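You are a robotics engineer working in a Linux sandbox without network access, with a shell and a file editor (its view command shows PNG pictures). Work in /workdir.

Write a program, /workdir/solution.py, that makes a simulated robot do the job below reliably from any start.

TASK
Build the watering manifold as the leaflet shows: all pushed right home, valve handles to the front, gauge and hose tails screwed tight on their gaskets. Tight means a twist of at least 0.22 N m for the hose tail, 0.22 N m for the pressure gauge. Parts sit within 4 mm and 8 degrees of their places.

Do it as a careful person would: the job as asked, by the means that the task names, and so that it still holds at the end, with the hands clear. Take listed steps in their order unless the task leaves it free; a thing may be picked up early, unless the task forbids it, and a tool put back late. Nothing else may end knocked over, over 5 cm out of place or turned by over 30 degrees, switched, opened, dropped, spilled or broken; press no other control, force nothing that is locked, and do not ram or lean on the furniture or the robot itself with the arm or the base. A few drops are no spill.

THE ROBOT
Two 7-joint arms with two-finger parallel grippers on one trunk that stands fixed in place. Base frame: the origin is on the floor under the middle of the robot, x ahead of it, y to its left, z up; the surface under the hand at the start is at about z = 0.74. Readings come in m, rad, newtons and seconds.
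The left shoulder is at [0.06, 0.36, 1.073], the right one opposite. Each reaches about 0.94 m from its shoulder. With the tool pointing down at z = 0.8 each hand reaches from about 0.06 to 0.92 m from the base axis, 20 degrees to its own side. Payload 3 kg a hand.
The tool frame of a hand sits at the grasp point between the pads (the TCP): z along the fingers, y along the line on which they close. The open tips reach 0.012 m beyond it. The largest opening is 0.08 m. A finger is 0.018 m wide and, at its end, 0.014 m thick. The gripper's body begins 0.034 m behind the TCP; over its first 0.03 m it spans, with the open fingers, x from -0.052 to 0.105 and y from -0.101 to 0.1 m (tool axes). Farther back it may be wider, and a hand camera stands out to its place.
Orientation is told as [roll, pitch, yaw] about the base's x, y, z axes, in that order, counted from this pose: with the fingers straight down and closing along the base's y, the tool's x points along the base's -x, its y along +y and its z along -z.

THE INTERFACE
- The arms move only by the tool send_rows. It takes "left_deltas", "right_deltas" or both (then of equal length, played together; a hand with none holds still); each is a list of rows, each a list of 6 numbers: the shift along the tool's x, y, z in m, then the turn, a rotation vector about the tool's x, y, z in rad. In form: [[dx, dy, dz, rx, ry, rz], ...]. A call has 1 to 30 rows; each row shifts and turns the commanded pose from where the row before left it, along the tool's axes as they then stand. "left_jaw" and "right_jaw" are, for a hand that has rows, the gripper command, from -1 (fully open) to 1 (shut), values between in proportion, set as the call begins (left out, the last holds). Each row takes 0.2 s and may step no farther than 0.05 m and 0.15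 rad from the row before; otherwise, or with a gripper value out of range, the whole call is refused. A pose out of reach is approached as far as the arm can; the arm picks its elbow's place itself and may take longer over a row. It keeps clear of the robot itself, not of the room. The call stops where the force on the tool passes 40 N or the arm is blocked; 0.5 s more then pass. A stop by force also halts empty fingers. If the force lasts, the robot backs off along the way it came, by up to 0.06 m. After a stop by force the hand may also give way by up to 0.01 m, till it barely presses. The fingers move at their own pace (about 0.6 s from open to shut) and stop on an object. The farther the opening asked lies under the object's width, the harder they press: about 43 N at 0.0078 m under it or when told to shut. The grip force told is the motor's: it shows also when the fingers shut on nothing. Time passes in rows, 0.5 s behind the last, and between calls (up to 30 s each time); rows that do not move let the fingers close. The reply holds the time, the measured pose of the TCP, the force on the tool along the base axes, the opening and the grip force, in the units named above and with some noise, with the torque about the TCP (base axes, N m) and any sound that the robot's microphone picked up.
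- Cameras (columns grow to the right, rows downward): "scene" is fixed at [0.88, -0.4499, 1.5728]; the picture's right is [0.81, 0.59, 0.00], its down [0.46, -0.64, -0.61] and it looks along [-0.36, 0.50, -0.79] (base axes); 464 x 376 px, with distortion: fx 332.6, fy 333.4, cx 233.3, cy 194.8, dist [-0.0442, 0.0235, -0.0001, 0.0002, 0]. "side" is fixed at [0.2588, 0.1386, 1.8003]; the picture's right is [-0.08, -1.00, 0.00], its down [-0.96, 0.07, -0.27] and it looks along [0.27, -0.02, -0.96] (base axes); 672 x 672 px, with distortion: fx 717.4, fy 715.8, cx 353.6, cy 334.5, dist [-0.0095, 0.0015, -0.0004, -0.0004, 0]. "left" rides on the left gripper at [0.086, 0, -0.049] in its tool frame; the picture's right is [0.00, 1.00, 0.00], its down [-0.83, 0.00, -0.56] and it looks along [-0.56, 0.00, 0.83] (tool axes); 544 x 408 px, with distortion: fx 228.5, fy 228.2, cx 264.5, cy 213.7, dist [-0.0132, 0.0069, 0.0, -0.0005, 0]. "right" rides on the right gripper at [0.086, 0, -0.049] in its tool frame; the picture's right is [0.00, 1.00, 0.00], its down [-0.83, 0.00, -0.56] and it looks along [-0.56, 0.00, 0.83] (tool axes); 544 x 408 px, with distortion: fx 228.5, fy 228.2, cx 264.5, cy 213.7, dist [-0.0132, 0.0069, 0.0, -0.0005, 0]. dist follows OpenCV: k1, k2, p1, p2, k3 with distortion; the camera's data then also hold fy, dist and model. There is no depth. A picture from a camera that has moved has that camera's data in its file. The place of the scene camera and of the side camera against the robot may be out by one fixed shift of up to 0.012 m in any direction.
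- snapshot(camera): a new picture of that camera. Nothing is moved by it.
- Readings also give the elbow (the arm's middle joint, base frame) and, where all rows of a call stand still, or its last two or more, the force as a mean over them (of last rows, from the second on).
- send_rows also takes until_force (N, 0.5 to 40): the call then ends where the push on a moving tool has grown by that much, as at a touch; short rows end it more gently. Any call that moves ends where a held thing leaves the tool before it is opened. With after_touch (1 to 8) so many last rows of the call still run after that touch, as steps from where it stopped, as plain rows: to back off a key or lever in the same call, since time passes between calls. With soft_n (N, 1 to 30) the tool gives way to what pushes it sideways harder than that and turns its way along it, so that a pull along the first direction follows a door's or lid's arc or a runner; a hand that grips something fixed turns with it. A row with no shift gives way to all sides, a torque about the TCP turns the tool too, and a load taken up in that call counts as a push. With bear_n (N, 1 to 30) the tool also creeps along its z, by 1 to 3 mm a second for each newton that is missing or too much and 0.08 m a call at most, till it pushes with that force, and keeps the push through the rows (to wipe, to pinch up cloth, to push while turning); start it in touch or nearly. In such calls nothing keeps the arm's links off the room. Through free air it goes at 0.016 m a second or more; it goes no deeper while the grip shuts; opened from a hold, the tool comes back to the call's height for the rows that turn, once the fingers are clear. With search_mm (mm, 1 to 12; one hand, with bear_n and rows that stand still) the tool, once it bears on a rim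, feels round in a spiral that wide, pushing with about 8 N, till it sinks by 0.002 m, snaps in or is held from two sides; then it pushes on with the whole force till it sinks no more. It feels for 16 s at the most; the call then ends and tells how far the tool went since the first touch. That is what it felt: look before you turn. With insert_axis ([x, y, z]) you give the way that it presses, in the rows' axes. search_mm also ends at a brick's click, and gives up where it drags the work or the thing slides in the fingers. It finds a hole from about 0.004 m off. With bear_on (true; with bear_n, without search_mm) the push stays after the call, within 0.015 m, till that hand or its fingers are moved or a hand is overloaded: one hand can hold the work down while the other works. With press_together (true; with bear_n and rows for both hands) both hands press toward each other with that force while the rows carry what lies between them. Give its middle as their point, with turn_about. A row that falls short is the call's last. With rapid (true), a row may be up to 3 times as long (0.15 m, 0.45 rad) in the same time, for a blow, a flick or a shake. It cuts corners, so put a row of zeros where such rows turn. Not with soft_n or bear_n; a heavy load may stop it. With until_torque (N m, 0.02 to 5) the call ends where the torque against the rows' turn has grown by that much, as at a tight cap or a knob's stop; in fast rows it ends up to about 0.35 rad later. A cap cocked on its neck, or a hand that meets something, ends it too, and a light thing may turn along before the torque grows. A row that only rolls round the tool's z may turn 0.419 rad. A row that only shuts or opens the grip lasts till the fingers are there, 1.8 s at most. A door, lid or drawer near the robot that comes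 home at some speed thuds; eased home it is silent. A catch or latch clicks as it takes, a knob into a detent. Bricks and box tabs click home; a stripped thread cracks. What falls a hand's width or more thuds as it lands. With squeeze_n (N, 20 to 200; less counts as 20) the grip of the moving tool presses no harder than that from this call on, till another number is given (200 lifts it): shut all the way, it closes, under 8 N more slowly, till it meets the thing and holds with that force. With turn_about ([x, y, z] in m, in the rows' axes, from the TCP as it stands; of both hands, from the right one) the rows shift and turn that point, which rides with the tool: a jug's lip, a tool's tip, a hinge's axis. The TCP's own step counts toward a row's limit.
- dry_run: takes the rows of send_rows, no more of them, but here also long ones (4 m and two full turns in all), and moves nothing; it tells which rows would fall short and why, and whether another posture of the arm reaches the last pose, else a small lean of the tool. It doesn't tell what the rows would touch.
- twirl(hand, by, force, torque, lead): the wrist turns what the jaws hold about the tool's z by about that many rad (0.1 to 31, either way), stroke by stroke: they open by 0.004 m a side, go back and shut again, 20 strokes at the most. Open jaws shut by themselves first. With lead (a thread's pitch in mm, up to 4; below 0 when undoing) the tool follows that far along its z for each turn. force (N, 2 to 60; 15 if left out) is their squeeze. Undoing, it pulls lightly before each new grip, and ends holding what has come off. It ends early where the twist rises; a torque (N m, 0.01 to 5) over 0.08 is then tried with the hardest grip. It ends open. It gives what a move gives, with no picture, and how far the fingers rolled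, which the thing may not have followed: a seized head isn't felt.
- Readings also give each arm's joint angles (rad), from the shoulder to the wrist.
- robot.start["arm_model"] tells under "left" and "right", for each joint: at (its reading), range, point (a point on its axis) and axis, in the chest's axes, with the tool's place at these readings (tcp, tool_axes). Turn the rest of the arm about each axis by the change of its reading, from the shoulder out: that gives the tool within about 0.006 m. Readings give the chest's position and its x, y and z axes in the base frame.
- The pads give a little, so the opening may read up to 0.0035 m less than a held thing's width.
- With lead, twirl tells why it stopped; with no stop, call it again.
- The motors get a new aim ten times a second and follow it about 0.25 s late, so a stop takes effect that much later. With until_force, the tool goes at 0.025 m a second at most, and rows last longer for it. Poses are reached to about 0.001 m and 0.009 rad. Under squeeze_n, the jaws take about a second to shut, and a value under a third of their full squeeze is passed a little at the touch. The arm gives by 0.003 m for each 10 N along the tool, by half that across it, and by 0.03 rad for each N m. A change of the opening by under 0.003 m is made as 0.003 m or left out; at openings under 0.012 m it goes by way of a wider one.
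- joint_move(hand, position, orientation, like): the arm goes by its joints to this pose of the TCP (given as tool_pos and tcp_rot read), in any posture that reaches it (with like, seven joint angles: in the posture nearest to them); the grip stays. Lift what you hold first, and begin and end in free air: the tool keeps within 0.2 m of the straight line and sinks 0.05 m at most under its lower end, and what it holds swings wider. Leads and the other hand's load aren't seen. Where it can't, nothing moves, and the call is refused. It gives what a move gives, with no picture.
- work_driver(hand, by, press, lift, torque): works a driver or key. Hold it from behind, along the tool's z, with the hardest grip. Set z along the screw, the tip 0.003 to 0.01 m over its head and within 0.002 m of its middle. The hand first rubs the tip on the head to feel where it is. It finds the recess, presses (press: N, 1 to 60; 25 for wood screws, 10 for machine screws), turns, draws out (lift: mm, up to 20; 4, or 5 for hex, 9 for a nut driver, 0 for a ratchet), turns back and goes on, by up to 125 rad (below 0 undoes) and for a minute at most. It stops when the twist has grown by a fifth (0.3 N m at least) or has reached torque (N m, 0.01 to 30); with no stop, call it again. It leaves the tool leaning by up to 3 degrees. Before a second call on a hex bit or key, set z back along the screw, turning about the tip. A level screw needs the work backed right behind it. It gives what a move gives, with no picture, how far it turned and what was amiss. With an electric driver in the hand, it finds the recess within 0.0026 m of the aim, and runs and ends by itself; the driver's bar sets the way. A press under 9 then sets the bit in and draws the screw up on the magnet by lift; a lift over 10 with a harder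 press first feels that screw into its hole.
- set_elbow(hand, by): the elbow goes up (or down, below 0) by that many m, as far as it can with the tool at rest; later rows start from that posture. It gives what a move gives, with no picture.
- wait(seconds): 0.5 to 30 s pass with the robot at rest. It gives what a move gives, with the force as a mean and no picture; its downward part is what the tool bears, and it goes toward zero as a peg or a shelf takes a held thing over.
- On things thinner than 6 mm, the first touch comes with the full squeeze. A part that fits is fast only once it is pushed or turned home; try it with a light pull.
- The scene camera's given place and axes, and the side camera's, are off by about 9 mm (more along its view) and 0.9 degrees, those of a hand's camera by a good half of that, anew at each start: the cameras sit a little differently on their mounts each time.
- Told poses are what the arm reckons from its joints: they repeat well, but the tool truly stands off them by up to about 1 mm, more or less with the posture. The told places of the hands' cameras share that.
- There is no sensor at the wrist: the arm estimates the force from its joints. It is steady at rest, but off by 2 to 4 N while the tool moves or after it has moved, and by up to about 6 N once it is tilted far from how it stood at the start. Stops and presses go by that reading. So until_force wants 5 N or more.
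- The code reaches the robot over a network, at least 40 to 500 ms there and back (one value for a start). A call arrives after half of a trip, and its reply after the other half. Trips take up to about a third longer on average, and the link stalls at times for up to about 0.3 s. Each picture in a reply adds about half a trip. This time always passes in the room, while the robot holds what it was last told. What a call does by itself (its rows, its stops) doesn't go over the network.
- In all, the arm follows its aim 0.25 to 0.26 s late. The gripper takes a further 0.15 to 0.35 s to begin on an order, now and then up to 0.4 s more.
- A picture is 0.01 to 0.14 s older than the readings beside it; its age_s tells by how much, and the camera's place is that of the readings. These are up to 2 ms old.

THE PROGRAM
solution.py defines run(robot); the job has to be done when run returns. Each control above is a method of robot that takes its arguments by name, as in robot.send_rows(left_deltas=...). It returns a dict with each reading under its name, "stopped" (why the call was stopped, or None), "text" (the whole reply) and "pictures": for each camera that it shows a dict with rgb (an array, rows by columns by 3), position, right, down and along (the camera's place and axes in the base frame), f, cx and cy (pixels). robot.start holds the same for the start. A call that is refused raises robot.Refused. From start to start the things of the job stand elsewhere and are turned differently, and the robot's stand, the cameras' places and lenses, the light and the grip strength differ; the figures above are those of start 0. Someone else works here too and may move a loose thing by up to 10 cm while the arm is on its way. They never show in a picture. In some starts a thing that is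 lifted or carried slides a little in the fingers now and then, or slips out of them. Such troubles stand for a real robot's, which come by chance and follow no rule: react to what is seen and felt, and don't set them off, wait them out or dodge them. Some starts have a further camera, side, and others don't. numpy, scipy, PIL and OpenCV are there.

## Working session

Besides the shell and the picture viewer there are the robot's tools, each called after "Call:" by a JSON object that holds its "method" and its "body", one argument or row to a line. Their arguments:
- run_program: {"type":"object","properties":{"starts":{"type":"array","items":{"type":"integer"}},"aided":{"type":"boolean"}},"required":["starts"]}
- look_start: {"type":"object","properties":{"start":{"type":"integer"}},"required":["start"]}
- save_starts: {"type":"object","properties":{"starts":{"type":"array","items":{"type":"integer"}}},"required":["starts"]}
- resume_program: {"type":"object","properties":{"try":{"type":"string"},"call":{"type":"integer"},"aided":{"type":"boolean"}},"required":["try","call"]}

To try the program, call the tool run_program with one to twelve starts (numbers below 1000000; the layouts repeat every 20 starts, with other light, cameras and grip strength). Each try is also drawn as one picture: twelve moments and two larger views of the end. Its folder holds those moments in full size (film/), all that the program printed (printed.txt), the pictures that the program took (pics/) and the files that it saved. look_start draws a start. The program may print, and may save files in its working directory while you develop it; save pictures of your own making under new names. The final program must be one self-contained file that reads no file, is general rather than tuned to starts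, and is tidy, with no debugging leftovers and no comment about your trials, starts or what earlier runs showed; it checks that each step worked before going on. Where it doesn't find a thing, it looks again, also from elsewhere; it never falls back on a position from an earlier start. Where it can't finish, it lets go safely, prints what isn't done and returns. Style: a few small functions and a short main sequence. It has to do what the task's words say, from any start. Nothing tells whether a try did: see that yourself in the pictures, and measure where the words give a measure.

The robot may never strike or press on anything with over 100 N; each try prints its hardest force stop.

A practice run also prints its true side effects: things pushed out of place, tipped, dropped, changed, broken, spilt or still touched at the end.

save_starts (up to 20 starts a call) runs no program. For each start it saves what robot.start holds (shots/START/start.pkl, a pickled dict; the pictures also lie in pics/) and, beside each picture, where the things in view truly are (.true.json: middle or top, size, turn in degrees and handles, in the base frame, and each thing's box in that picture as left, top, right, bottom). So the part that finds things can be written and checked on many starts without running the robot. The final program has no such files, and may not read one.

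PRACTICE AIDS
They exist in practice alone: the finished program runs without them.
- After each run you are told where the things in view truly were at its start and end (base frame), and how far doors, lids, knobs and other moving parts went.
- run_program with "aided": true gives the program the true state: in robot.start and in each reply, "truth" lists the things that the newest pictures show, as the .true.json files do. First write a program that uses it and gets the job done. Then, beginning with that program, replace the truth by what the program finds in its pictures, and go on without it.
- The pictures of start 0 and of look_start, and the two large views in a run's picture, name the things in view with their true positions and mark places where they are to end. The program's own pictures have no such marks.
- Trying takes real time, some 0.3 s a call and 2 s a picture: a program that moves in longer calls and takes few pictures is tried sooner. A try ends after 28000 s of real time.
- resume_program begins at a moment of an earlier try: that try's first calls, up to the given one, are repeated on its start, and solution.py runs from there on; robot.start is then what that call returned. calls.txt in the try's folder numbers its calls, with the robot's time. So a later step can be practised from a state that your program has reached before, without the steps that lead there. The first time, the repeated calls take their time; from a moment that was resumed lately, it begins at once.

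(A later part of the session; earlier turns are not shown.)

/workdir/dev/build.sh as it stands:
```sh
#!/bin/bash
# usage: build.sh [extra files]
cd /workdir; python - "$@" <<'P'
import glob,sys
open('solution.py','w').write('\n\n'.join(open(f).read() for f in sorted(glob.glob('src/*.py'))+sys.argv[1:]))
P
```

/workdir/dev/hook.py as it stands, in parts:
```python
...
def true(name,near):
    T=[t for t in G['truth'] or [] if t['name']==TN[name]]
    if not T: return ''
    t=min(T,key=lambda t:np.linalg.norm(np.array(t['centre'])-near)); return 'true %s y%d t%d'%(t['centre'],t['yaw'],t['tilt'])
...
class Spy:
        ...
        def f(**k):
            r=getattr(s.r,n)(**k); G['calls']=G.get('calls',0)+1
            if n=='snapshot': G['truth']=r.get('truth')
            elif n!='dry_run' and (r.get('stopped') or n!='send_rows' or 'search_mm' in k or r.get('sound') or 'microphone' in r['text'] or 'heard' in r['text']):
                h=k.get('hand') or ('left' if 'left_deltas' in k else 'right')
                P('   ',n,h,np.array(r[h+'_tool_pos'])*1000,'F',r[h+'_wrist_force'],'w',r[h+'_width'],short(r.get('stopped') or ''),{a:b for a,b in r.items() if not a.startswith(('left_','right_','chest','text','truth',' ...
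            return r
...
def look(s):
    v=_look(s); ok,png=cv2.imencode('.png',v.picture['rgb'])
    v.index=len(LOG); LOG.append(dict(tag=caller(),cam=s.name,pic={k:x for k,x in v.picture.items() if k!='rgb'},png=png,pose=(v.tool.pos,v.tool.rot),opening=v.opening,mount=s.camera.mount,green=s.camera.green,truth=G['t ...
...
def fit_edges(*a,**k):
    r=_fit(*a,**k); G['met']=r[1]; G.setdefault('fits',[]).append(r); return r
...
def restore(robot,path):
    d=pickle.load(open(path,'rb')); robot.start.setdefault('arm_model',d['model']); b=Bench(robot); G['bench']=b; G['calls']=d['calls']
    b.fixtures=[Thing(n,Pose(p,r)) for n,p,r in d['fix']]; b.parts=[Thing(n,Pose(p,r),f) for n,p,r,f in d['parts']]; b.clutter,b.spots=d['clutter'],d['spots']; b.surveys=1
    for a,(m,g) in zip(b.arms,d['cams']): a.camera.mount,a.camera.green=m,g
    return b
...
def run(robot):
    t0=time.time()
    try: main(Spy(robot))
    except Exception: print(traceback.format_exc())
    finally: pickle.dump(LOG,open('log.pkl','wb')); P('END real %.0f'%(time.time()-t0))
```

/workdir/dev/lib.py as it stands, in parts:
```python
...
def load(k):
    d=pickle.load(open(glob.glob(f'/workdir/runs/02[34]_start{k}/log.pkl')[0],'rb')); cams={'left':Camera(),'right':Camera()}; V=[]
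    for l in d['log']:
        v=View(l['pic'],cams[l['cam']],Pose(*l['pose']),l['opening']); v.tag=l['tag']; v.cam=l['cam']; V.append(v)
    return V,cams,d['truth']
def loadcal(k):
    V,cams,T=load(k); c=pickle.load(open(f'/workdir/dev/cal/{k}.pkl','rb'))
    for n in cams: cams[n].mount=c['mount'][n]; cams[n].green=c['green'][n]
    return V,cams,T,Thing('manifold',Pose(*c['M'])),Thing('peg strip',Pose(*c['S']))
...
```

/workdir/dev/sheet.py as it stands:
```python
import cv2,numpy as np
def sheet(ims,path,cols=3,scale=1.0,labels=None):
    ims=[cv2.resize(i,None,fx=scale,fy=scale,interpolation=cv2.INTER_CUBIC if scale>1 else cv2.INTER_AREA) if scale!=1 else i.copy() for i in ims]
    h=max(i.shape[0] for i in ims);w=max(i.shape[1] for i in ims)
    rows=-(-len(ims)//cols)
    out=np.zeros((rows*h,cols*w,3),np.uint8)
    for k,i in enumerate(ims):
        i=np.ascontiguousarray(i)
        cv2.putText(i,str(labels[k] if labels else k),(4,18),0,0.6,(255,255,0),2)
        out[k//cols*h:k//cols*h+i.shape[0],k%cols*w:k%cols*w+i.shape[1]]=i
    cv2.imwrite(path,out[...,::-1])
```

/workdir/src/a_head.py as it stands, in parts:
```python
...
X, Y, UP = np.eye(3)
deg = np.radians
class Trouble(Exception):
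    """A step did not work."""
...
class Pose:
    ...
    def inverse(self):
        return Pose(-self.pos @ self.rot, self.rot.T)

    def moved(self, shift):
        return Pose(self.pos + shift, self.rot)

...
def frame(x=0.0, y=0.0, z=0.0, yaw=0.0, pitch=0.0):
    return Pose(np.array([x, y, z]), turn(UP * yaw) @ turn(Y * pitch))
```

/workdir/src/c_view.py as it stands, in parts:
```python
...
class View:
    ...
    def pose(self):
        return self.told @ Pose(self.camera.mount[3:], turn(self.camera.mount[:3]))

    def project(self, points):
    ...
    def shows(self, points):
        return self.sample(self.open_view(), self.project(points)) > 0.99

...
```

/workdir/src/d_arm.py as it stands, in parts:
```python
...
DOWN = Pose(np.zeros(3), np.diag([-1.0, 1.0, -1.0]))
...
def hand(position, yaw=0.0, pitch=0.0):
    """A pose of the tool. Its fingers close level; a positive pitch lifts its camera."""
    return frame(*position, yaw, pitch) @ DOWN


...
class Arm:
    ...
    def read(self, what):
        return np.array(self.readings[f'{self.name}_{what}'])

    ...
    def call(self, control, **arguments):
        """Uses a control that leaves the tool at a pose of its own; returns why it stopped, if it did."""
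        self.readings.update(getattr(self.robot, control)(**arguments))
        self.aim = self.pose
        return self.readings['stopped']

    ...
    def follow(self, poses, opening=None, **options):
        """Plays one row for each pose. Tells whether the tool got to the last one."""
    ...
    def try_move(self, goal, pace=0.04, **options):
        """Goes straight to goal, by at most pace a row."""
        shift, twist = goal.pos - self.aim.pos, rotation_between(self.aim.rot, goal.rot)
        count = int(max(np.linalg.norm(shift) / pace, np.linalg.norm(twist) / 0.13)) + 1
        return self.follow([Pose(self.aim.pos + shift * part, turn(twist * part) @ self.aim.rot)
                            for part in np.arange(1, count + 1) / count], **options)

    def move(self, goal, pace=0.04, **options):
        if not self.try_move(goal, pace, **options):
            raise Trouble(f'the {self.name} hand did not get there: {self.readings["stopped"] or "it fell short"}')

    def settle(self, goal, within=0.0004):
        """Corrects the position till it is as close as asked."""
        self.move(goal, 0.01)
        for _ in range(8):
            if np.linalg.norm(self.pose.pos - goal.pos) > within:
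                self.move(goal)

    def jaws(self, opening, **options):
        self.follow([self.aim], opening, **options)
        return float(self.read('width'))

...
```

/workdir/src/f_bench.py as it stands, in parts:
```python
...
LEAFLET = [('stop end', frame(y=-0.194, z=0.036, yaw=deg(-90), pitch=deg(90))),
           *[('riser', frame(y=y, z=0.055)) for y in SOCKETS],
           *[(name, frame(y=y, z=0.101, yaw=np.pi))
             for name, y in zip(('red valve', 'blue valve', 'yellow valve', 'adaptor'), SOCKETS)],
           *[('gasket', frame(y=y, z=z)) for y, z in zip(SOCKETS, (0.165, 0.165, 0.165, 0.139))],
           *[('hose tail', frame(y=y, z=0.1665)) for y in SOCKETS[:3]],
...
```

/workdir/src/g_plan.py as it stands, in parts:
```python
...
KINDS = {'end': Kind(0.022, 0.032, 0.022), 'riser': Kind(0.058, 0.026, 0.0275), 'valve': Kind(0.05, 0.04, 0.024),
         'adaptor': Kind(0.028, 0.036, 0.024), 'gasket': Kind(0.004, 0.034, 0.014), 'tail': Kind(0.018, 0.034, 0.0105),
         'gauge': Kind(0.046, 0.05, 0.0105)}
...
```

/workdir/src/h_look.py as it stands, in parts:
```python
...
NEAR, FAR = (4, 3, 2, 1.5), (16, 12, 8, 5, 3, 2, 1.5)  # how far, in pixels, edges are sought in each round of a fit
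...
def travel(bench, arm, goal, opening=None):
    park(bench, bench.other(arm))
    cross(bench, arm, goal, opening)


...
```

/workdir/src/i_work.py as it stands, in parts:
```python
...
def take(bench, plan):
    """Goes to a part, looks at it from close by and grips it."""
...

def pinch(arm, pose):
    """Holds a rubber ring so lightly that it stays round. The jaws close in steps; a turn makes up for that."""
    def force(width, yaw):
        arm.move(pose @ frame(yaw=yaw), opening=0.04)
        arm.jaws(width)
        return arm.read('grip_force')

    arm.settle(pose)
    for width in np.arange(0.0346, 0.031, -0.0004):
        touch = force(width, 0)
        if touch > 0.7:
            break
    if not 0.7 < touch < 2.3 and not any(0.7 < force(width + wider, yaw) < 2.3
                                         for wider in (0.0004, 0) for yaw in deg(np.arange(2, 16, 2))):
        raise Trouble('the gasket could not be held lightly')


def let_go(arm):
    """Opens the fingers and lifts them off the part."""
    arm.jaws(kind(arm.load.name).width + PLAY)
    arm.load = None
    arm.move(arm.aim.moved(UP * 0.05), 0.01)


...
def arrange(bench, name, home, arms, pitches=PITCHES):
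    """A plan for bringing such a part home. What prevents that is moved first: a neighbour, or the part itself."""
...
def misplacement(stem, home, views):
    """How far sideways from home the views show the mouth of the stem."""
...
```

```bash
cd /workdir; python - <<'E'
s=open('src/i_work.py').read()
a=s.index('def pinch'); b=s.index('def let_go')
s=s[:a]+'''def pinch(arm, pose):
    """Holds a rubber ring so lightly that it stays round, and eases it off its peg."""
    arm.settle(pose)
    width = 0.0343
    for attempt in range(24):
        arm.try_move(pose @ frame(yaw=deg(2) * (attempt // 6)), opening=0.04)
        arm.jaws(width)
        force = arm.read('grip_force')
        if 1 < force < 5.3:
            break
        width += 0.0003 if 5 < force < 15 else -0.0004
    else:
        raise Trouble('the gasket could not be held lightly')
    for _ in range(4):
        if arm.try_move(pose.moved(UP * 0.008), 0.001):
            return


'''+s[b:]
open('src/i_work.py','w').write(s)
E
cat > /tmp/exp.py <<'E'
def stroke(arm,seat,home):
    for yaw in deg([45,-45,90,0]):
        p=hand(home.pos+UP*0.014,(seat@DOWN).yaw+yaw)
        arm.move(p.moved(UP*0.022),opening=0.029); arm.settle(p.moved(UP*0.018))
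        arm.try_move(p.moved(-UP*0.005),0.002,until_force=6); z=arm.pose.pos[2]-p.pos[2]
        arm.jaws(0.045); arm.move(p.moved(UP*0.025),0.01); arm.look()
        P('stroke',round(np.degrees(yaw)),'%.1f'%(z*1000),true('gasket',home.pos))
        if z<0.0015: break
def lay(bench,name,home,stem,h,err,zig):
    KINDS['gasket'].height=h
    plan = arrange(bench, name, home, bench.arms[:1], deg([0, -10, 10]))
    arm = plan.arm
    take(bench, plan)
    plan.grip=Pose(UP*h,plan.grip.rot)
    travel(bench, arm, (plan.goal @ plan.grip).moved(UP * 0.039))
    view = arm.look()
    P('force',arm.read('grip_force'),true('gasket',plan.goal.pos+UP*0.04),'nominal',(arm.pose@plan.grip.inverse()).pos*1000)
    v,m=fit_edges([view],[plan.thing.shape],lambda v:[view.tool@frame(0,0,v[0],pitch=v[1])@plan.grip.inverse()],np.array([0.002,0]),np.array([0.003,0.1]),FAR[2:])
    P('z fit',v*[1000,57],m)
    if m<0.4: raise Trouble('lost')
    plan.goal = plan.goal.moved(misplacement(stem, plan.goal, [view]))
    seat = (plan.goal @ plan.grip)@frame(err)
    arm.settle(seat.moved(UP*(0.017+v[0])))
    low=0.012-h-0.001
    if zig: arm.follow([seat.moved(UP*z)@frame(zig*(1,1,-1,-1)[k%4]) for k,z in enumerate(np.linspace(0.015+v[0],low,16))])
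    for _ in range(2): 
        if arm.try_move(seat.moved(UP * low), 0.001): break
    arm.look(); P('in',arm.read('grip_force'),true('gasket',plan.goal.pos))
    let_go(arm)
    arm.look(); P('ON',true('gasket',plan.goal.pos))
    stroke(arm,seat,plan.goal)
    plan.thing.pose=home; plan.thing.fitted=True
def main(robot):
    bench=restore(robot,'/workdir/runs/028_start0/state09.pkl')
    for (name,place),(h,err,zig) in zip(LEAFLET[9:13],EXP):
        home = bench.fixtures[0].pose @ place
        stem=max([p for p in bench.parts if p.fitted and np.linalg.norm((p.pose.pos-home.pos)[:2])<0.02],key=lambda p:p.pose.pos[2])
        P('=====',h,err,zig)
        try: lay(bench,name,home,stem,h,err,zig)
        except Trouble as t: P(t); return
EXP=[(0.003,0,0),(0.003,0.0015,0),(0.003,-0.0015,0),(0.003,0.0015,0.0018)]
_P=P
def P(*a):
    if not str(a[0]).startswith(('  v','lay')) and not (a[0]=='   ' and 'UNTIL' in a): _P(*a)
E
dev/build.sh dev/hook.py /tmp/exp.py
```

```text
(no output)
```

Call:
{"method": "resume_program", "body": {
  "try": "runs/028_start0",
  "call": 248,
  "aided": true
}}

```text
start 0: the program ran to its end; ended at 410 s after 22 calls; force stops 0; side effects: mf ring is still touched; picture: runs/034_start0/film.png
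truly, at the start (base frame, m): white riser middle [0.524, 0.283, 0.775], turned 79.0 degrees; red outlet valve middle [0.756, 0.37, 0.778], turned -83.0 degrees; black gasket middle [0.516, 0.181, 0.761], turned -94.0 degrees; white riser middle [0.669, 0.391, 0.775], turned -35.0 degrees; blue outlet valve middle [0.533, 0.436, 0.778], turned -83.0 degrees; black gasket middle [0.512, 0.116, 0.761], turned -94.0 degrees; white riser middle [0.672, 0.279, 0.775], turned 74.0 degrees; yellow outlet valve middle [0.404, 0.283, 0.778], turned -81.0 degrees; black gasket middle [0.507, 0.051, 0.761], turned -94.0 degrees; white riser middle [0.492, 0.377, 0.775], turned -22.0 degrees; threaded adaptor middle [0.702, -0.305, 0.765], turned -90.0 degrees; black gasket middle [0.502, -0.014, 0.761], turned -94.0 degrees; grey stop end middle [0.461, -0.094, 0.754], turned 76.0 degrees; hose tail middle [0.392, 0.045, 0.761], turned -66.0 degrees; hose tail middle [0.528, -0.115, 0.761], turned -66.0 degrees; hose tail middle [0.396, -0.062, 0.761], turned -96.0 degrees
truly, at the end (base frame, m): white riser middle [0.618, 0.053, 0.83], turned 77.0 degrees; red outlet valve middle [0.607, 0.243, 0.879], turned -91.0 degrees; black gasket middle [0.516, 0.181, 0.761], turned -94.0 degrees; white riser middle [0.618, 0.243, 0.83], turned -64.0 degrees; blue outlet valve middle [0.607, 0.148, 0.879], turned -91.0 degrees; black gasket middle [0.512, 0.116, 0.761], turned -94.0 degrees; white riser middle [0.618, -0.042, 0.83], turned 45.0 degrees; yellow outlet valve middle [0.607, 0.053, 0.879], turned -91.0 degrees; black gasket middle [0.507, 0.051, 0.762], turned -94.0 degrees; white riser middle [0.618, 0.147, 0.83], turned -52.0 degrees; threaded adaptor middle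 [0.618, -0.042, 0.866], turned -60.0 degrees; black gasket middle [0.502, -0.014, 0.761], turned -94.0 degrees; grey stop end middle [0.618, -0.108, 0.776], turned 0.0 degrees; hose tail middle [0.392, 0.045, 0.761], turned -66.0 degrees; hose tail middle [0.528, -0.115, 0.761], turned -66.0 degrees; hose tail middle [0.42, -0.282, 0.761], turned -141.0 degrees
 379 #248 ===== 0.003 0 0
Traceback (most recent call last):
  File "solution.py", line 1333, in run
    try: main(Spy(robot))
         ~~~~^^^^^^^^^^^^
  File "solution.py", line 1376, in main
    try: lay(bench,name,home,stem,h,err,zig)
         ~~~^^^^^^^^^^^^^^^^^^^^^^^^^^^^^^^^
  File "solution.py", line 1350, in lay
    take(bench, plan)
    ~~~~^^^^^^^^^^^^^
  File "solution.py", line 1312, in take
    _take(bench,plan); P('    held w %.4f f %.1f'%(plan.arm.read('width'),plan.arm.read('grip_force')))
    ~~~~~^^^^^^^^^^^^
  File "solution.py", line 1050, in take
    pinch(arm, thing.pose @ plan.grip)
    ~~~~~^^^^^^^^^^^^^^^^^^^^^^^^^^^^^
  File "solution.py", line 1071, in pinch
    if arm.try_move(pose.moved(UP * 0.008), 0.001):
       ~~~~~~~~~~~~^^^^^^^^^^^^^^^^^^^^^^^^^^^^^^^
  File "solution.py", line 473, in try_move
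    return self.follow([Pose(self.aim.pos + shift * part, turn(twist * part) @ self.aim.rot)
           ~~~~~~~~~~~^^^^^^^^^^^^^^^^^^^^^^^^^^^^^^^^^^^^^^^^^^^^^^^^^^^^^^^^^^^^^^^^^^^^^^
  File "solution.py", line 462, in follow
    stopped = self.call('send_rows', **{f'{self.name}_deltas': self.rows(part)}, **options)
  File "solution.py", line 448, in call
    self.readings.update(getattr(self.robot, control)(**arguments))
                         ~~~~~~~~~~~~~~~~~~~~~~~~~~~~^^^^^^^^^^^^^
  File "solution.py", line 1283, in f
    P('   ',n,h,np.array(r[h+'_tool_pos'])*1000,'F',r[h+'_wrist_force'],'w',r[h+'_width'],short(r.get('stopped') or ''),{a:b for a,b in r.items() if not a.startswith(('left_','right_','chest','text','truth','pictures','stopped','stops so','left joints','right joints')) and a!='t'} or '')
    ~^^^^^^^^^^^^^^^^^^^^^^^^^^^^^^^^^^^^^^^^^^^^^^^^^^^^^^^^^^^^^^^^^^^^^^^^^^^^^^^^^^^^^^^^^^^^^^^^^^^^^^^^^^^^^^^^^^^^^^^^^^^^^^^^^^^^^^^^^^^^^^^^^^^^^^^^^^^^^^^^^^^^^^^^^^^^^^^^^^^^^^^^^^^^^^^^^^^^^^^^^^^^^^^^^^^^^^^^^^^^^^^^^^^^^^^^^^^^^^^^^^^^^^^^^^^^^^^^^^^^^^^^^^^^^^^^^^^^^^^^^^^
  File "solution.py", line 1381, in P
    if not str(a[0]).startswith(('  v','lay')) and not (a[0]=='   ' and 'UNTIL' in a): _P(*a)
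                                                                        ^^^^^^^^^^^^
ValueError: The truth value of an array with more than one element is ambiguous. Use a.any() or a.all()

 408 #270 END real 18
```

```bash
cd /workdir; sed -i "s/(a\[0\]=='   ' and 'UNTIL' in a)/any(x=='UNTIL' for x in a if isinstance(x,str))/" /tmp/exp.py
python - <<'E'
s=open('dev/hook.py').read()
s=s.replace("except Exception: print(traceback.format_exc())","except Exception as e: print('CRASH',repr(e)[:300],' < '.join('%s:%d'%(f.name,f.lineno) for f in traceback.extract_tb(e.__traceback__)[::-1]))")
open('dev/hook.py','w').write(s)
E
dev/build.sh dev/hook.py /tmp/exp.py
```

```text
(no output)
```

Call:
{"method": "resume_program", "body": {
  "try": "runs/028_start0",
  "call": 248,
  "aided": true
}}

```text
start 0: the program ran to its end; ended at 459 s after 59 calls; force stops 0; side effects: none; picture: runs/035_start0/film.png
truly, at the start (base frame, m): white riser middle [0.524, 0.283, 0.775], turned 79.0 degrees; red outlet valve middle [0.756, 0.37, 0.778], turned -83.0 degrees; black gasket middle [0.516, 0.181, 0.761], turned -94.0 degrees; white riser middle [0.669, 0.391, 0.775], turned -35.0 degrees; blue outlet valve middle [0.533, 0.436, 0.778], turned -83.0 degrees; black gasket middle [0.512, 0.116, 0.761], turned -94.0 degrees; white riser middle [0.672, 0.279, 0.775], turned 74.0 degrees; yellow outlet valve middle [0.404, 0.283, 0.778], turned -81.0 degrees; black gasket middle [0.507, 0.051, 0.761], turned -94.0 degrees; white riser middle [0.492, 0.377, 0.775], turned -22.0 degrees; threaded adaptor middle [0.702, -0.305, 0.765], turned -90.0 degrees; black gasket middle [0.502, -0.014, 0.761], turned -94.0 degrees; grey stop end middle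 [0.461, -0.094, 0.754], turned 76.0 degrees; hose tail middle [0.392, 0.045, 0.761], turned -66.0 degrees; hose tail middle [0.528, -0.115, 0.761], turned -66.0 degrees; hose tail middle [0.396, -0.062, 0.761], turned -96.0 degrees
truly, at the end (base frame, m): white riser middle [0.618, 0.053, 0.83], turned 77.0 degrees; red outlet valve middle [0.607, 0.243, 0.879], turned -91.0 degrees; black gasket middle [0.617, 0.148, 0.968], turned -105.0 degrees; white riser middle [0.618, 0.243, 0.83], turned -64.0 degrees; blue outlet valve middle [0.607, 0.148, 0.879], turned -91.0 degrees; black gasket middle [0.512, 0.116, 0.761], turned -94.0 degrees; white riser middle [0.618, -0.042, 0.83], turned 45.0 degrees; yellow outlet valve middle [0.607, 0.053, 0.879], turned -91.0 degrees; black gasket middle [0.619, 0.243, 0.905], turned -75.0 degrees; white riser middle [0.618, 0.147, 0.83], turned -52.0 degrees; threaded adaptor middle [0.618, -0.042, 0.866], turned -60.0 degrees; black gasket middle [0.502, -0.014, 0.761], turned -94.0 degrees; grey stop end middle [0.618, -0.108, 0.776], turned 0.0 degrees; hose tail middle [0.392, 0.045, 0.761], turned -66.0 degrees; hose tail middle [0.528, -0.115, 0.761], turned -66.0 degrees; hose tail middle [0.42, -0.282, 0.761], turned -141.0 degrees
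 379 #248 ===== 0.003 0 0
 404 #264     send_rows left [507.6  50.3 766.8] F [1.1, 1.1, -0.9] w 0.0332 stopped in row 4 (left hand): the held thing left the tool 
 409 #266     held w 0.0338 f 3.8
 414 #270 force 3.7 true [0.618, 0.242, 0.941] y-75 t0 nominal [618.5 241.5 944.1]
 414 #270 z fit [ 2.9 -2.8] 0.7068568
 418 #273 in 3.1 true [0.617, 0.243, 0.91] y-75 t9
 421 #276 ON true [0.619, 0.243, 0.905] y-75 t0
 431 #285 stroke 45 0.2 true [0.619, 0.243, 0.905] y-75 t0
 431 #285 ===== 0.003 0.0015 0
 450 #302     send_rows left [517.1 179.8 766.5] F [0.6, -0.6, -1.2] w 0.0329 stopped in row 4 (left hand): the held thing left the tool 
 455 #304     held w 0.0335 f 3.0
 458 #307     send_rows left [618.5 147.1 978.6] F [0.5, -0.6, -0.5] w 0.0329 stopped in row 1 (left hand): the held thing left the tool 
 459 #307 the left hand did not get there: stopped in row 1 (left hand): the held thing left the tool; the commanded pose is now the measured one
 459 #307 END real 62
```

```bash
cd /workdir; cp /tmp/exp.py dev/exp_lay.py; cat > /tmp/exp.py <<'E'
def main(robot):
    bench=restore(robot,'/workdir/runs/028_start0/state09.pkl'); rng=np.random.default_rng(1)
    def rings(arm): return [t for t in robot.snapshot(camera=arm.name)['truth'] if 'gasket' in t['name']]
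    arm=bench.arms[0]
    travel(bench,arm,hand([0.48,0.1,1.0]))
    home=[np.array(t['centre']) for t in sorted(rings(arm),key=lambda t:-t['centre'][1])]
    for lo,hi in [(0.5,1.2),(1.2,2.2),(2.2,3.3),(3.3,5)]*7:
        while home:
            arm.move(hand(home[0]+UP*0.05),opening=0.044)
            t=min(rings(arm),key=lambda t:np.linalg.norm(t['centre']-home[0]))
            if t['tilt']<3 and np.linalg.norm(t['centre']-home[0])<0.006 and t['centre'][2]<0.762: break
            home.pop(0)
        if not home: break
        c=np.array(t['centre']); y0=(t['yaw']+15)%30-15
        p=hand([c[0],c[1]-0.0002,0.7632],deg(y0)); arm.move(p,0.01); arm.settle(p)
        for n in range(14):
            w,skew=(0.0338,rng.uniform(1,2+hi*1.6)) if lo<3 else (rng.uniform(0.0326,0.033),rng.uniform(-2,2))
            q=p@frame(yaw=deg(skew)); arm.try_move(q,opening=0.04); arm.jaws(w); f=arm.read('grip_force')
            if lo<f<hi: break
        else: print('none',lo); arm.jaws(0.044); continue
        stops=0; Fs=[]
        def go(g,pace):
            nonlocal stops
            for _ in range(4):
                ok=arm.try_move(g,pace); Fs.append('%.1f'%arm.read('grip_force'))
                if ok: return
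                stops+=1
        def st():
            r=min(rings(arm),key=lambda t:np.linalg.norm(t['centre']-arm.pose.pos)); return np.array(r['centre'])-arm.pose.pos,r['tilt']
        go(q.moved(UP*0.008),0.001); go(q.moved(UP*0.02),0.005); d1,t1=st()
        if d1[2]>-0.015:
            for g in (q.moved(UP*0.2),q.moved([0.1,0.1,0.2])@frame(yaw=0.5),q.moved([0.1,0.1,0.17])@frame(yaw=0.5),q.moved(UP*0.2),q.moved(UP*0.02)): go(g,0.04)
        d2,t2=st()
        print('F%.1f n%d s%d'%(f,n,skew),'d',np.round(d1*1000).astype(int),np.round(d2*1000).astype(int),'t%d'%t2,'stops',stops,*Fs)
        if d2[2]>-0.015: go(Pose(c-d2+UP*0.0005,q.rot),0.002)
        arm.jaws(0.044)
P=lambda *a:None
E
dev/build.sh dev/hook.py /tmp/exp.py
```

```text
(no output)
```

Call:
{"method": "resume_program", "body": {
  "try": "runs/028_start0",
  "call": 248,
  "aided": true
}}

```text
start 0: the program ran to its end; ended at 1473 s after 889 calls; force stops 0; side effects: none; picture: runs/036_start0/film.png
truly, at the start (base frame, m): white riser middle [0.524, 0.283, 0.775], turned 79.0 degrees; red outlet valve middle [0.756, 0.37, 0.778], turned -83.0 degrees; black gasket middle [0.516, 0.181, 0.761], turned -94.0 degrees; white riser middle [0.669, 0.391, 0.775], turned -35.0 degrees; blue outlet valve middle [0.533, 0.436, 0.778], turned -83.0 degrees; black gasket middle [0.512, 0.116, 0.761], turned -94.0 degrees; white riser middle [0.672, 0.279, 0.775], turned 74.0 degrees; yellow outlet valve middle [0.404, 0.283, 0.778], turned -81.0 degrees; black gasket middle [0.507, 0.051, 0.761], turned -94.0 degrees; white riser middle [0.492, 0.377, 0.775], turned -22.0 degrees; threaded adaptor middle [0.702, -0.305, 0.765], turned -90.0 degrees; black gasket middle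 [0.502, -0.014, 0.761], turned -94.0 degrees; grey stop end middle [0.461, -0.094, 0.754], turned 76.0 degrees; hose tail middle [0.392, 0.045, 0.761], turned -66.0 degrees; hose tail middle [0.528, -0.115, 0.761], turned -66.0 degrees; hose tail middle [0.396, -0.062, 0.761], turned -96.0 degrees
truly, at the end (base frame, m): white riser middle [0.618, 0.053, 0.83], turned 77.0 degrees; red outlet valve middle [0.607, 0.243, 0.879], turned -91.0 degrees; black gasket middle [0.517, 0.181, 0.761], turned -145.0 degrees; white riser middle [0.618, 0.243, 0.83], turned -64.0 degrees; blue outlet valve middle [0.607, 0.148, 0.879], turned -91.0 degrees; black gasket middle [0.515, 0.116, 0.761], turned -82.0 degrees; white riser middle [0.618, -0.042, 0.83], turned 45.0 degrees; yellow outlet valve middle [0.607, 0.053, 0.879], turned -91.0 degrees; black gasket middle [0.513, 0.049, 0.761], turned -90.0 degrees; white riser middle [0.618, 0.147, 0.83], turned -52.0 degrees; threaded adaptor middle [0.618, -0.042, 0.866], turned -60.0 degrees; black gasket middle [0.51, -0.015, 0.761], turned -93.0 degrees; grey stop end middle [0.618, -0.108, 0.776], turned 0.0 degrees; hose tail middle [0.392, 0.045, 0.761], turned -66.0 degrees; hose tail middle [0.528, -0.115, 0.761], turned -66.0 degrees; hose tail middle [0.42, -0.282, 0.761], turned -141.0 degrees
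none 0.5
none 1.2
none 2.2
F3.8 n3 s1 d [  1   1 -12] [  2   2 -22] t0 stops 1 2.1 0.6 0.1 0.1 0.1 0.0 0.1 0.1
none 0.5
none 1.2
none 2.2
F4.8 n1 s0 d [ -1   0 -22] [ -1   0 -22] t0 stops 1 0.6 1.3 0.0
F0.7 n13 s1 d [ 1  0 -3] [ 1  1 -2] t0 stops 0 0.1 0.4 0.8 0.5 0.1 0.8 0.3
none 1.2
none 2.2
F4.7 n1 s0 d [ -3   0 -22] [ -3   0 -22] t0 stops 1 34.7 36.2 0.0
F0.7 n0 s1 d [ 1  0 -2] [ 1  0 -2] t0 stops 0 0.7 0.8 0.9 0.6 1.1 1.2 0.9
none 1.2
none 2.2
F4.6 n1 s0 d [ -1   0 -22] [ -1   0 -22] t0 stops 1 0.8 0.0 0.1
F0.9 n2 s2 d [ 0  0 -3] [ 0  1 -2] t0 stops 0 0.4 0.4 0.2 0.6 0.3 0.3 0.1
none 1.2
none 2.2
F3.4 n1 s0 d [ 0  1 -5] [ 1  1 -4] t0 stops 0 1.0 1.5 1.0 1.1 0.7 1.5 1.9
none 0.5
none 1.2
none 2.2
F4.5 n0 s0 d [  0   0 -20] [  0   0 -20] t1 stops 1 0.3 38.3 0.0
none 0.5
none 1.2
none 2.2
F4.8 n1 s-1 d [ -1   0 -22] [ -1   0 -22] t0 stops 2 1.8 3.4 0.0 0.0
```

```bash
cd /workdir; cat > /tmp/exp.py <<'E'
def main(robot):
    bench=restore(robot,'/workdir/runs/028_start0/state09.pkl'); rng=np.random.default_rng(1)
    def rings(arm): return [t for t in robot.snapshot(camera=arm.name)['truth'] if 'gasket' in t['name']]
    arm=bench.arms[0]
    travel(bench,arm,hand([0.48,0.1,1.0]))
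    home=[np.array(t['centre']) for t in sorted(rings(arm),key=lambda t:-t['centre'][1])]
    c=home[1]; arm.move(hand(c+UP*0.05),opening=0.044)
    for z in (0.7635,0.7715):
      p=hand([c[0],c[1]-0.0002,z]); arm.move(p,0.01); arm.settle(p)
      for w in (0.0342,0.0338,0.0335):
        out=[]
        for skew in (0,2,3,4,5,6,7,8,10,12):
            t=min(rings(arm),key=lambda t:np.linalg.norm(t['centre']-c)); y0=(t['yaw']+15)%30-15
            arm.try_move(p@frame(yaw=-deg(y0+skew)),opening=0.04); arm.jaws(w); f=arm.read('grip_force'); ww=arm.read('width'); arm.call('wait',seconds=0.5)
            out.append('%d:%.1f,%.1f/%.1f'%(skew,f,arm.read('grip_force'),ww*1000))
        print(z,w,*out)
      arm.jaws(0.04)
P=lambda *a:None
E
dev/build.sh dev/hook.py /tmp/exp.py
```

```text
(no output)
```

Call:
{"method": "resume_program", "body": {
  "try": "runs/028_start0",
  "call": 248,
  "aided": true
}}

```text
start 0: the program ran to its end; ended at 638 s after 252 calls; force stops 0; side effects: none; picture: runs/037_start0/film.png
truly, at the start (base frame, m): white riser middle [0.524, 0.283, 0.775], turned 79.0 degrees; red outlet valve middle [0.756, 0.37, 0.778], turned -83.0 degrees; black gasket middle [0.516, 0.181, 0.761], turned -94.0 degrees; white riser middle [0.669, 0.391, 0.775], turned -35.0 degrees; blue outlet valve middle [0.533, 0.436, 0.778], turned -83.0 degrees; black gasket middle [0.512, 0.116, 0.761], turned -94.0 degrees; white riser middle [0.672, 0.279, 0.775], turned 74.0 degrees; yellow outlet valve middle [0.404, 0.283, 0.778], turned -81.0 degrees; black gasket middle [0.507, 0.051, 0.761], turned -94.0 degrees; white riser middle [0.492, 0.377, 0.775], turned -22.0 degrees; threaded adaptor middle [0.702, -0.305,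 0.765], turned -90.0 degrees; black gasket middle [0.502, -0.014, 0.761], turned -94.0 degrees; grey stop end middle [0.461, -0.094, 0.754], turned 76.0 degrees; hose tail middle [0.392, 0.045, 0.761], turned -66.0 degrees; hose tail middle [0.528, -0.115, 0.761], turned -66.0 degrees; hose tail middle [0.396, -0.062, 0.761], turned -96.0 degrees
truly, at the end (base frame, m): white riser middle [0.618, 0.053, 0.83], turned 77.0 degrees; red outlet valve middle [0.607, 0.243, 0.879], turned -91.0 degrees; black gasket middle [0.517, 0.181, 0.761], turned -94.0 degrees; white riser middle [0.618, 0.243, 0.83], turned -64.0 degrees; blue outlet valve middle [0.607, 0.148, 0.879], turned -91.0 degrees; black gasket middle [0.512, 0.116, 0.761], turned -45.0 degrees; white riser middle [0.618, -0.042, 0.83], turned 45.0 degrees; yellow outlet valve middle [0.607, 0.053, 0.879], turned -91.0 degrees; black gasket middle [0.507, 0.051, 0.761], turned -94.0 degrees; white riser middle [0.618, 0.147, 0.83], turned -52.0 degrees; threaded adaptor middle [0.618, -0.042, 0.866], turned -60.0 degrees; black gasket middle [0.503, -0.014, 0.761], turned -94.0 degrees; grey stop end middle [0.618, -0.108, 0.776], turned 0.0 degrees; hose tail middle [0.392, 0.045, 0.761], turned -66.0 degrees; hose tail middle [0.528, -0.115, 0.761], turned -66.0 degrees; hose tail middle [0.42, -0.282, 0.761], turned -141.0 degrees
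0.7635 0.0342 0:0.0,0.1/33.8 2:0.6,0.4/33.8 3:0.6,0.4/34.1 4:0.0,0.0/34.1 5:0.6,0.9/34.1 6:0.5,0.6/34.4 7:0.4,0.3/34.4 8:0.1,0.2/34.7 10:21.3,39.6/34.1 12:39.7,39.6/33.5
0.7635 0.0338 0:2.0,1.7/34.1 2:0.1,0.4/34.1 3:0.2,0.4/34.1 4:0.2,0.1/34.1 5:0.5,0.4/34.1 6:39.8,38.9/33.2 7:16.9,40.4/34.1 8:2.9,2.8/34.4 10:5.5,5.7/34.7 12:3.5,3.1/34.4
0.7635 0.0335 0:3.0,2.5/33.8 2:39.5,40.3/32.9 3:39.4,39.7/32.9 4:10.7,9.9/33.5 5:1.8,1.7/33.8 6:39.4,40.0/32.9 7:40.3,40.1/33.2 8:3.9,4.0/34.1 10:40.2,40.7/33.5 12:4.6,4.7/34.4
0.7715 0.0342 0:0.0,0.0/34.4 2:0.0,0.1/34.4 3:0.2,0.1/34.4 4:0.0,0.0/34.4 5:0.1,0.1/34.4 6:0.0,0.0/34.4 7:0.7,0.4/34.4 8:0.0,0.5/34.7 10:40.6,40.4/33.8 12:4.3,4.1/34.7
0.7715 0.0338 0:2.1,2.4/34.1 2:0.1,0.1/34.1 3:0.1,0.1/34.1 4:0.4,0.1/34.1 5:0.0,0.2/34.1 6:41.1,40.8/33.8 7:1.9,2.2/34.1 8:39.5,39.7/33.2 10:41.0,40.9/33.8 12:1.1,1.0/33.8
0.7715 0.0335 0:40.4,40.2/33.2 2:3.5,4.0/34.1 3:4.2,3.9/34.1 4:5.6,5.8/34.4 5:3.5,3.6/34.1 6:2.8,3.1/33.8 7:16.6,5.8/34.1 8:1.4,1.7/34.1 10:4.7,5.5/34.4 12:4.8,4.9/34.7
```

```bash
cd /workdir; cat > /tmp/exp.py <<'E'
def main(robot):
    bench=restore(robot,'/workdir/runs/028_start0/state09.pkl'); rng=np.random.default_rng(1)
    def rings(arm): return [t for t in robot.snapshot(camera=arm.name)['truth'] if 'gasket' in t['name']]
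    arm=bench.arms[0]
    travel(bench,arm,hand([0.48,0.1,1.0]))
    home=[np.array(t['centre']) for t in sorted(rings(arm),key=lambda t:-t['centre'][1])]
    for c,(by,lead,force) in zip(home,[(-0.3,-1,2),(-3,-4,2),(3,-4,2),(-3,-4,3.5)]):
      arm.move(hand(c+UP*0.05),opening=0.044)
      p=hand([c[0],c[1]-0.0002,0.7635],deg(-4)); arm.move(p,0.01); arm.settle(p); arm.jaws(0.04)
      def st(tag):
        r=min(rings(arm),key=lambda t:np.linalg.norm(t['centre']-arm.pose.pos)); print('  ',tag,'z%.1f'%(arm.pose.pos[2]*1000),'F',arm.read('grip_force'),'w',arm.read('width'),np.round((r['centre']-arm.pose.pos)*1000),r['tilt'],r['yaw'])
      t0=arm.readings['t']
      try: s=arm.call('twirl',hand='left',by=by,lead=lead,force=force)
      except Exception as e: print(repr(e)[:200]); continue
      print(by,lead,force,'dt %.0f'%(arm.readings['t']-t0),s,arm.readings['text'][:150].replace('\n',' '))
      st('after'); arm.try_move(arm.aim.moved(UP*0.02),0.002); st('up'); arm.call('wait',seconds=5); st('5s')
      arm.try_move(p.moved(UP*0.002),0.004); arm.jaws(0.044); arm.move(hand(c+UP*0.05))
P=lambda *a:None
E
dev/build.sh dev/hook.py /tmp/exp.py
```

```text
(no output)
```

Call:
{"method": "resume_program", "body": {
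  "try": "runs/028_start0",
  "call": 248,
  "aided": true
}}

```text
start 0: the program ran to its end; ended at 460 s after 32 calls; force stops 0; side effects: none; picture: runs/038_start0/film.png
truly, at the start (base frame, m): white riser middle [0.524, 0.283, 0.775], turned 79.0 degrees; red outlet valve middle [0.756, 0.37, 0.778], turned -83.0 degrees; black gasket middle [0.516, 0.181, 0.761], turned -94.0 degrees; white riser middle [0.669, 0.391, 0.775], turned -35.0 degrees; blue outlet valve middle [0.533, 0.436, 0.778], turned -83.0 degrees; black gasket middle [0.512, 0.116, 0.761], turned -94.0 degrees; white riser middle [0.672, 0.279, 0.775], turned 74.0 degrees; yellow outlet valve middle [0.404, 0.283, 0.778], turned -81.0 degrees; black gasket middle [0.507, 0.051, 0.761], turned -94.0 degrees; white riser middle [0.492, 0.377, 0.775], turned -22.0 degrees; threaded adaptor middle [0.702, -0.305, 0.765], turned -90.0 degrees; black gasket middle [0.502, -0.014, 0.761], turned -94.0 degrees; grey stop end middle [0.461, -0.094, 0.754], turned 76.0 degrees; hose tail middle [0.392, 0.045, 0.761], turned -66.0 degrees; hose tail middle [0.528, -0.115, 0.761], turned -66.0 degrees; hose tail middle [0.396, -0.062, 0.761], turned -96.0 degrees
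truly, at the end (base frame, m): white riser middle [0.618, 0.052, 0.83], turned 62.0 degrees; red outlet valve middle [0.607, 0.243, 0.879], turned -91.0 degrees; black gasket middle [0.381, 0.136, 0.742], turned -88.0 degrees; white riser middle [0.618, 0.243, 0.83], turned -64.0 degrees; blue outlet valve middle [0.608, 0.151, 0.879], turned -107.0 degrees; black gasket middle [0.482, 0.145, 0.75], turned -131.0 degrees; white riser middle [0.618, -0.042, 0.83], turned 45.0 degrees; yellow outlet valve middle [0.618, 0.063, 0.879], turned -179.0 degrees; black gasket middle [0.449, 0.025, 0.742], turned -77.0 degrees; white riser middle [0.618, 0.148, 0.83], turned -51.0 degrees; threaded adaptor middle [0.618, -0.042, 0.866], turned -60.0 degrees; black gasket middle [0.512, -0.025, 0.761], turned -82.0 degrees; grey stop end middle [0.618, -0.108, 0.776], turned 0.0 degrees; hose tail middle [0.392, 0.045, 0.761], turned -66.0 degrees; hose tail middle [0.528, -0.115, 0.761], turned -66.0 degrees; hose tail middle [0.42, -0.282, 0.761], turned -141.0 degrees
-0.3 -1 2 dt 6 None t: 400.8 left_tool_pos: [0.516, 0.1808, 0.763] left_tcp_rot: [-0.003, 0.003, 0.23] left_wrist_force: [0.1, 1.1, -1.1] left_mean force: [0.44, 1.18, -0
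   after z763.0 F 0.1 w 0.0512 [ 0.  0. -2.] 0 -76.0
   up z782.4 F 0.0 w 0.0512 [ -0.   1. -21.] 0 -76.0
   5s z782.4 F 0.0 w 0.0512 [ -0.   1. -21.] 0 -76.0
-3 -4 2 dt 29 it has come off its thread and is still held t: 446.8 left_tool_pos: [0.5121, 0.1116, 0.7721] left_tcp_rot: [0.0, 0.003, 1.62] left_wrist_force: [0.0, -0.2, -2.5] left_torque: [-0.1, -0.14, 0.03]
   after z772.1 F 21.9 w 0.0325 [ -0.  -8. -11.] 1 121.0
   up z775.9 F 42.7 w 0.0031 [ 1. -1.  4.] 86 103.0
   5s z775.8 F 43.1 w 0.0028 [ 1. -1.  4.] 87 101.0
CRASH Trouble('the left hand did not get there: it fell short') move:478 < main:1354 < run:1333
```

```bash
cd /workdir; ls runs/028_start0/film | tr '\n' ' '; python -c "
import json,glob
d=json.load(open(glob.glob('shots/0/pics/*side*.true.json')[0]))
print(type(d), d.keys() if isinstance(d,dict) else len(d))
for t in (d if isinstance(d,list) else d['things'])[:30]:
    if 'riser' in t['name'] or 'stop' in t['name'] or 'adaptor' in t['name']: print(t)
" | cut -c1-260 | head -5
```

```text
00_0s.png 01_32s.png 02_87s.png 03_127s.png 04_187s.png 05_263s.png 06_407s.png 07_558s.png 08_758s.png 09_937s.png 10_1136s.png 11_1302s.png <class 'dict'> dict_keys(['time_s', 'things'])
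{'name': 'white riser', 'centre': [0.524, 0.283, 0.775], 'size': [0.026, 0.026, 0.07], 'yaw': 79.0, 'tilt': 0, 'foot_top_z': [0.74, 0.81], 'box': [229, 339, 254, 367]}
{'name': 'white riser', 'centre': [0.669, 0.391, 0.775], 'size': [0.026, 0.026, 0.07], 'yaw': -35.0, 'tilt': 0, 'foot_top_z': [0.74, 0.81], 'box': [152, 250, 181, 281]}
{'name': 'white riser', 'centre': [0.672, 0.279, 0.775], 'size': [0.026, 0.026, 0.07], 'yaw': 74.0, 'tilt': 0, 'foot_top_z': [0.74, 0.81], 'box': [229, 242, 252, 273]}
{'name': 'white riser', 'centre': [0.492, 0.377, 0.775], 'size': [0.026, 0.026, 0.07], 'yaw': -22.0, 'tilt': 0, 'foot_top_z': [0.74, 0.81], 'box': [162, 366, 191, 392]}
```

View /workdir/runs/028_start0/film.png

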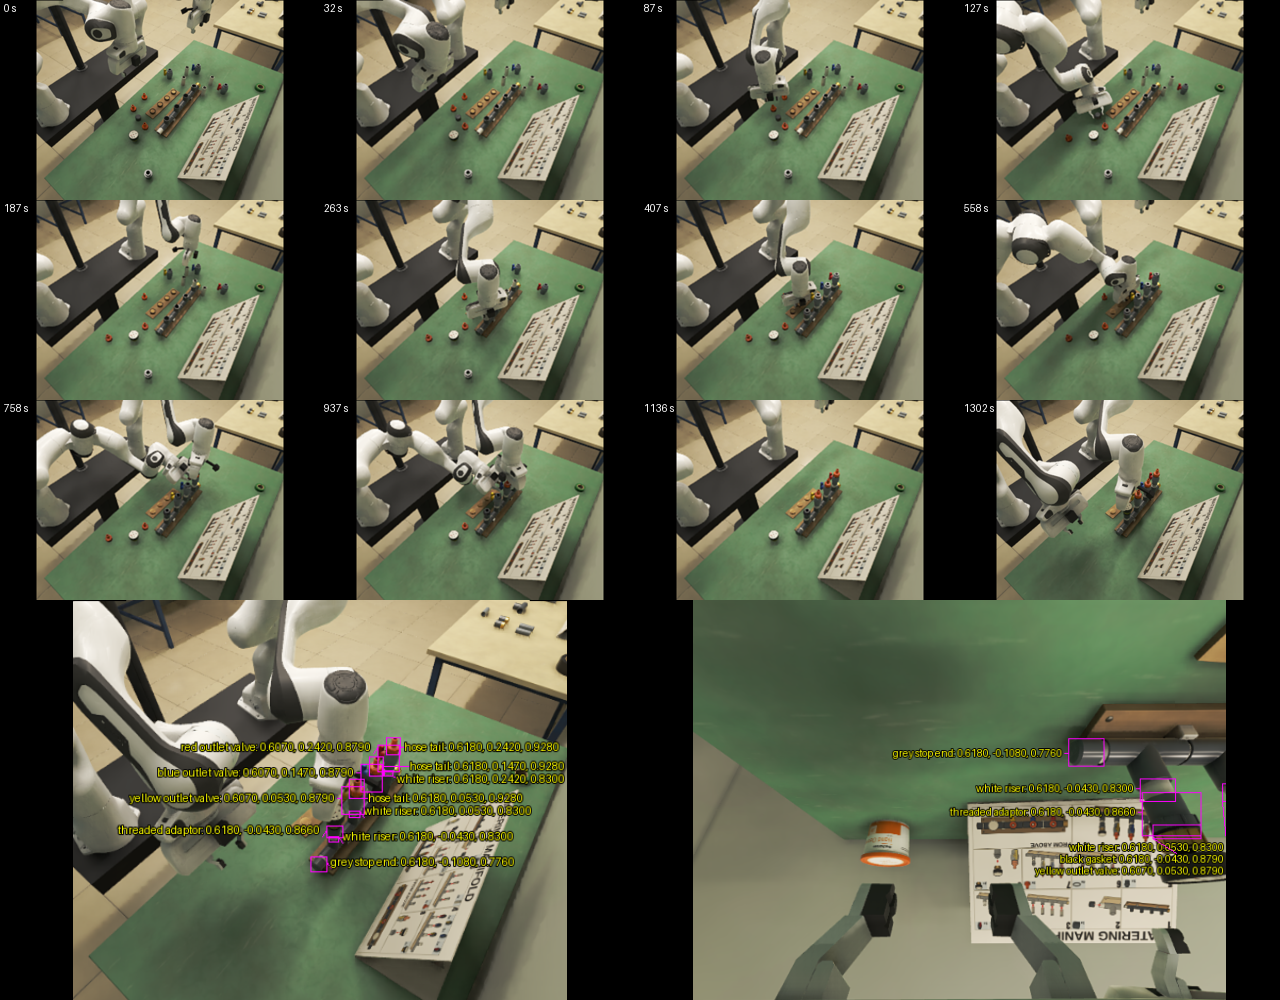

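```bash
cd /workdir; cat > /tmp/l.py <<'E'
exec(open('dev/lib.py').read())
ims=[]
for k in range(20):
    V,cams,T,M,S=loadcal(k)
    best=None
    for v in V:
        c=M.pose.pos+[0.2,0,0.05]
        if v.shows(c[None])[0]:
            u=v.project(c); s=-np.linalg.norm(v.pose.pos-c)*300-np.linalg.norm(u-[270,150])*0.3
            if best is None or s>best[0]: best=(s,v)
    v=best[1]; im=v.picture['rgb'][:300,60:500]
    im=np.clip(im*(200/np.percentile(im,95)),0,255).astype(np.uint8)[::-1,::-1]
    ims.append(cv2.resize(im,(330,225),interpolation=cv2.INTER_AREA))
cv2.imwrite('v/a.png',np.vstack([np.hstack(ims[i:i+5]) for i in range(0,20,5)])[...,::-1])
E
python /tmp/l.py
```

```text
(no output)
```

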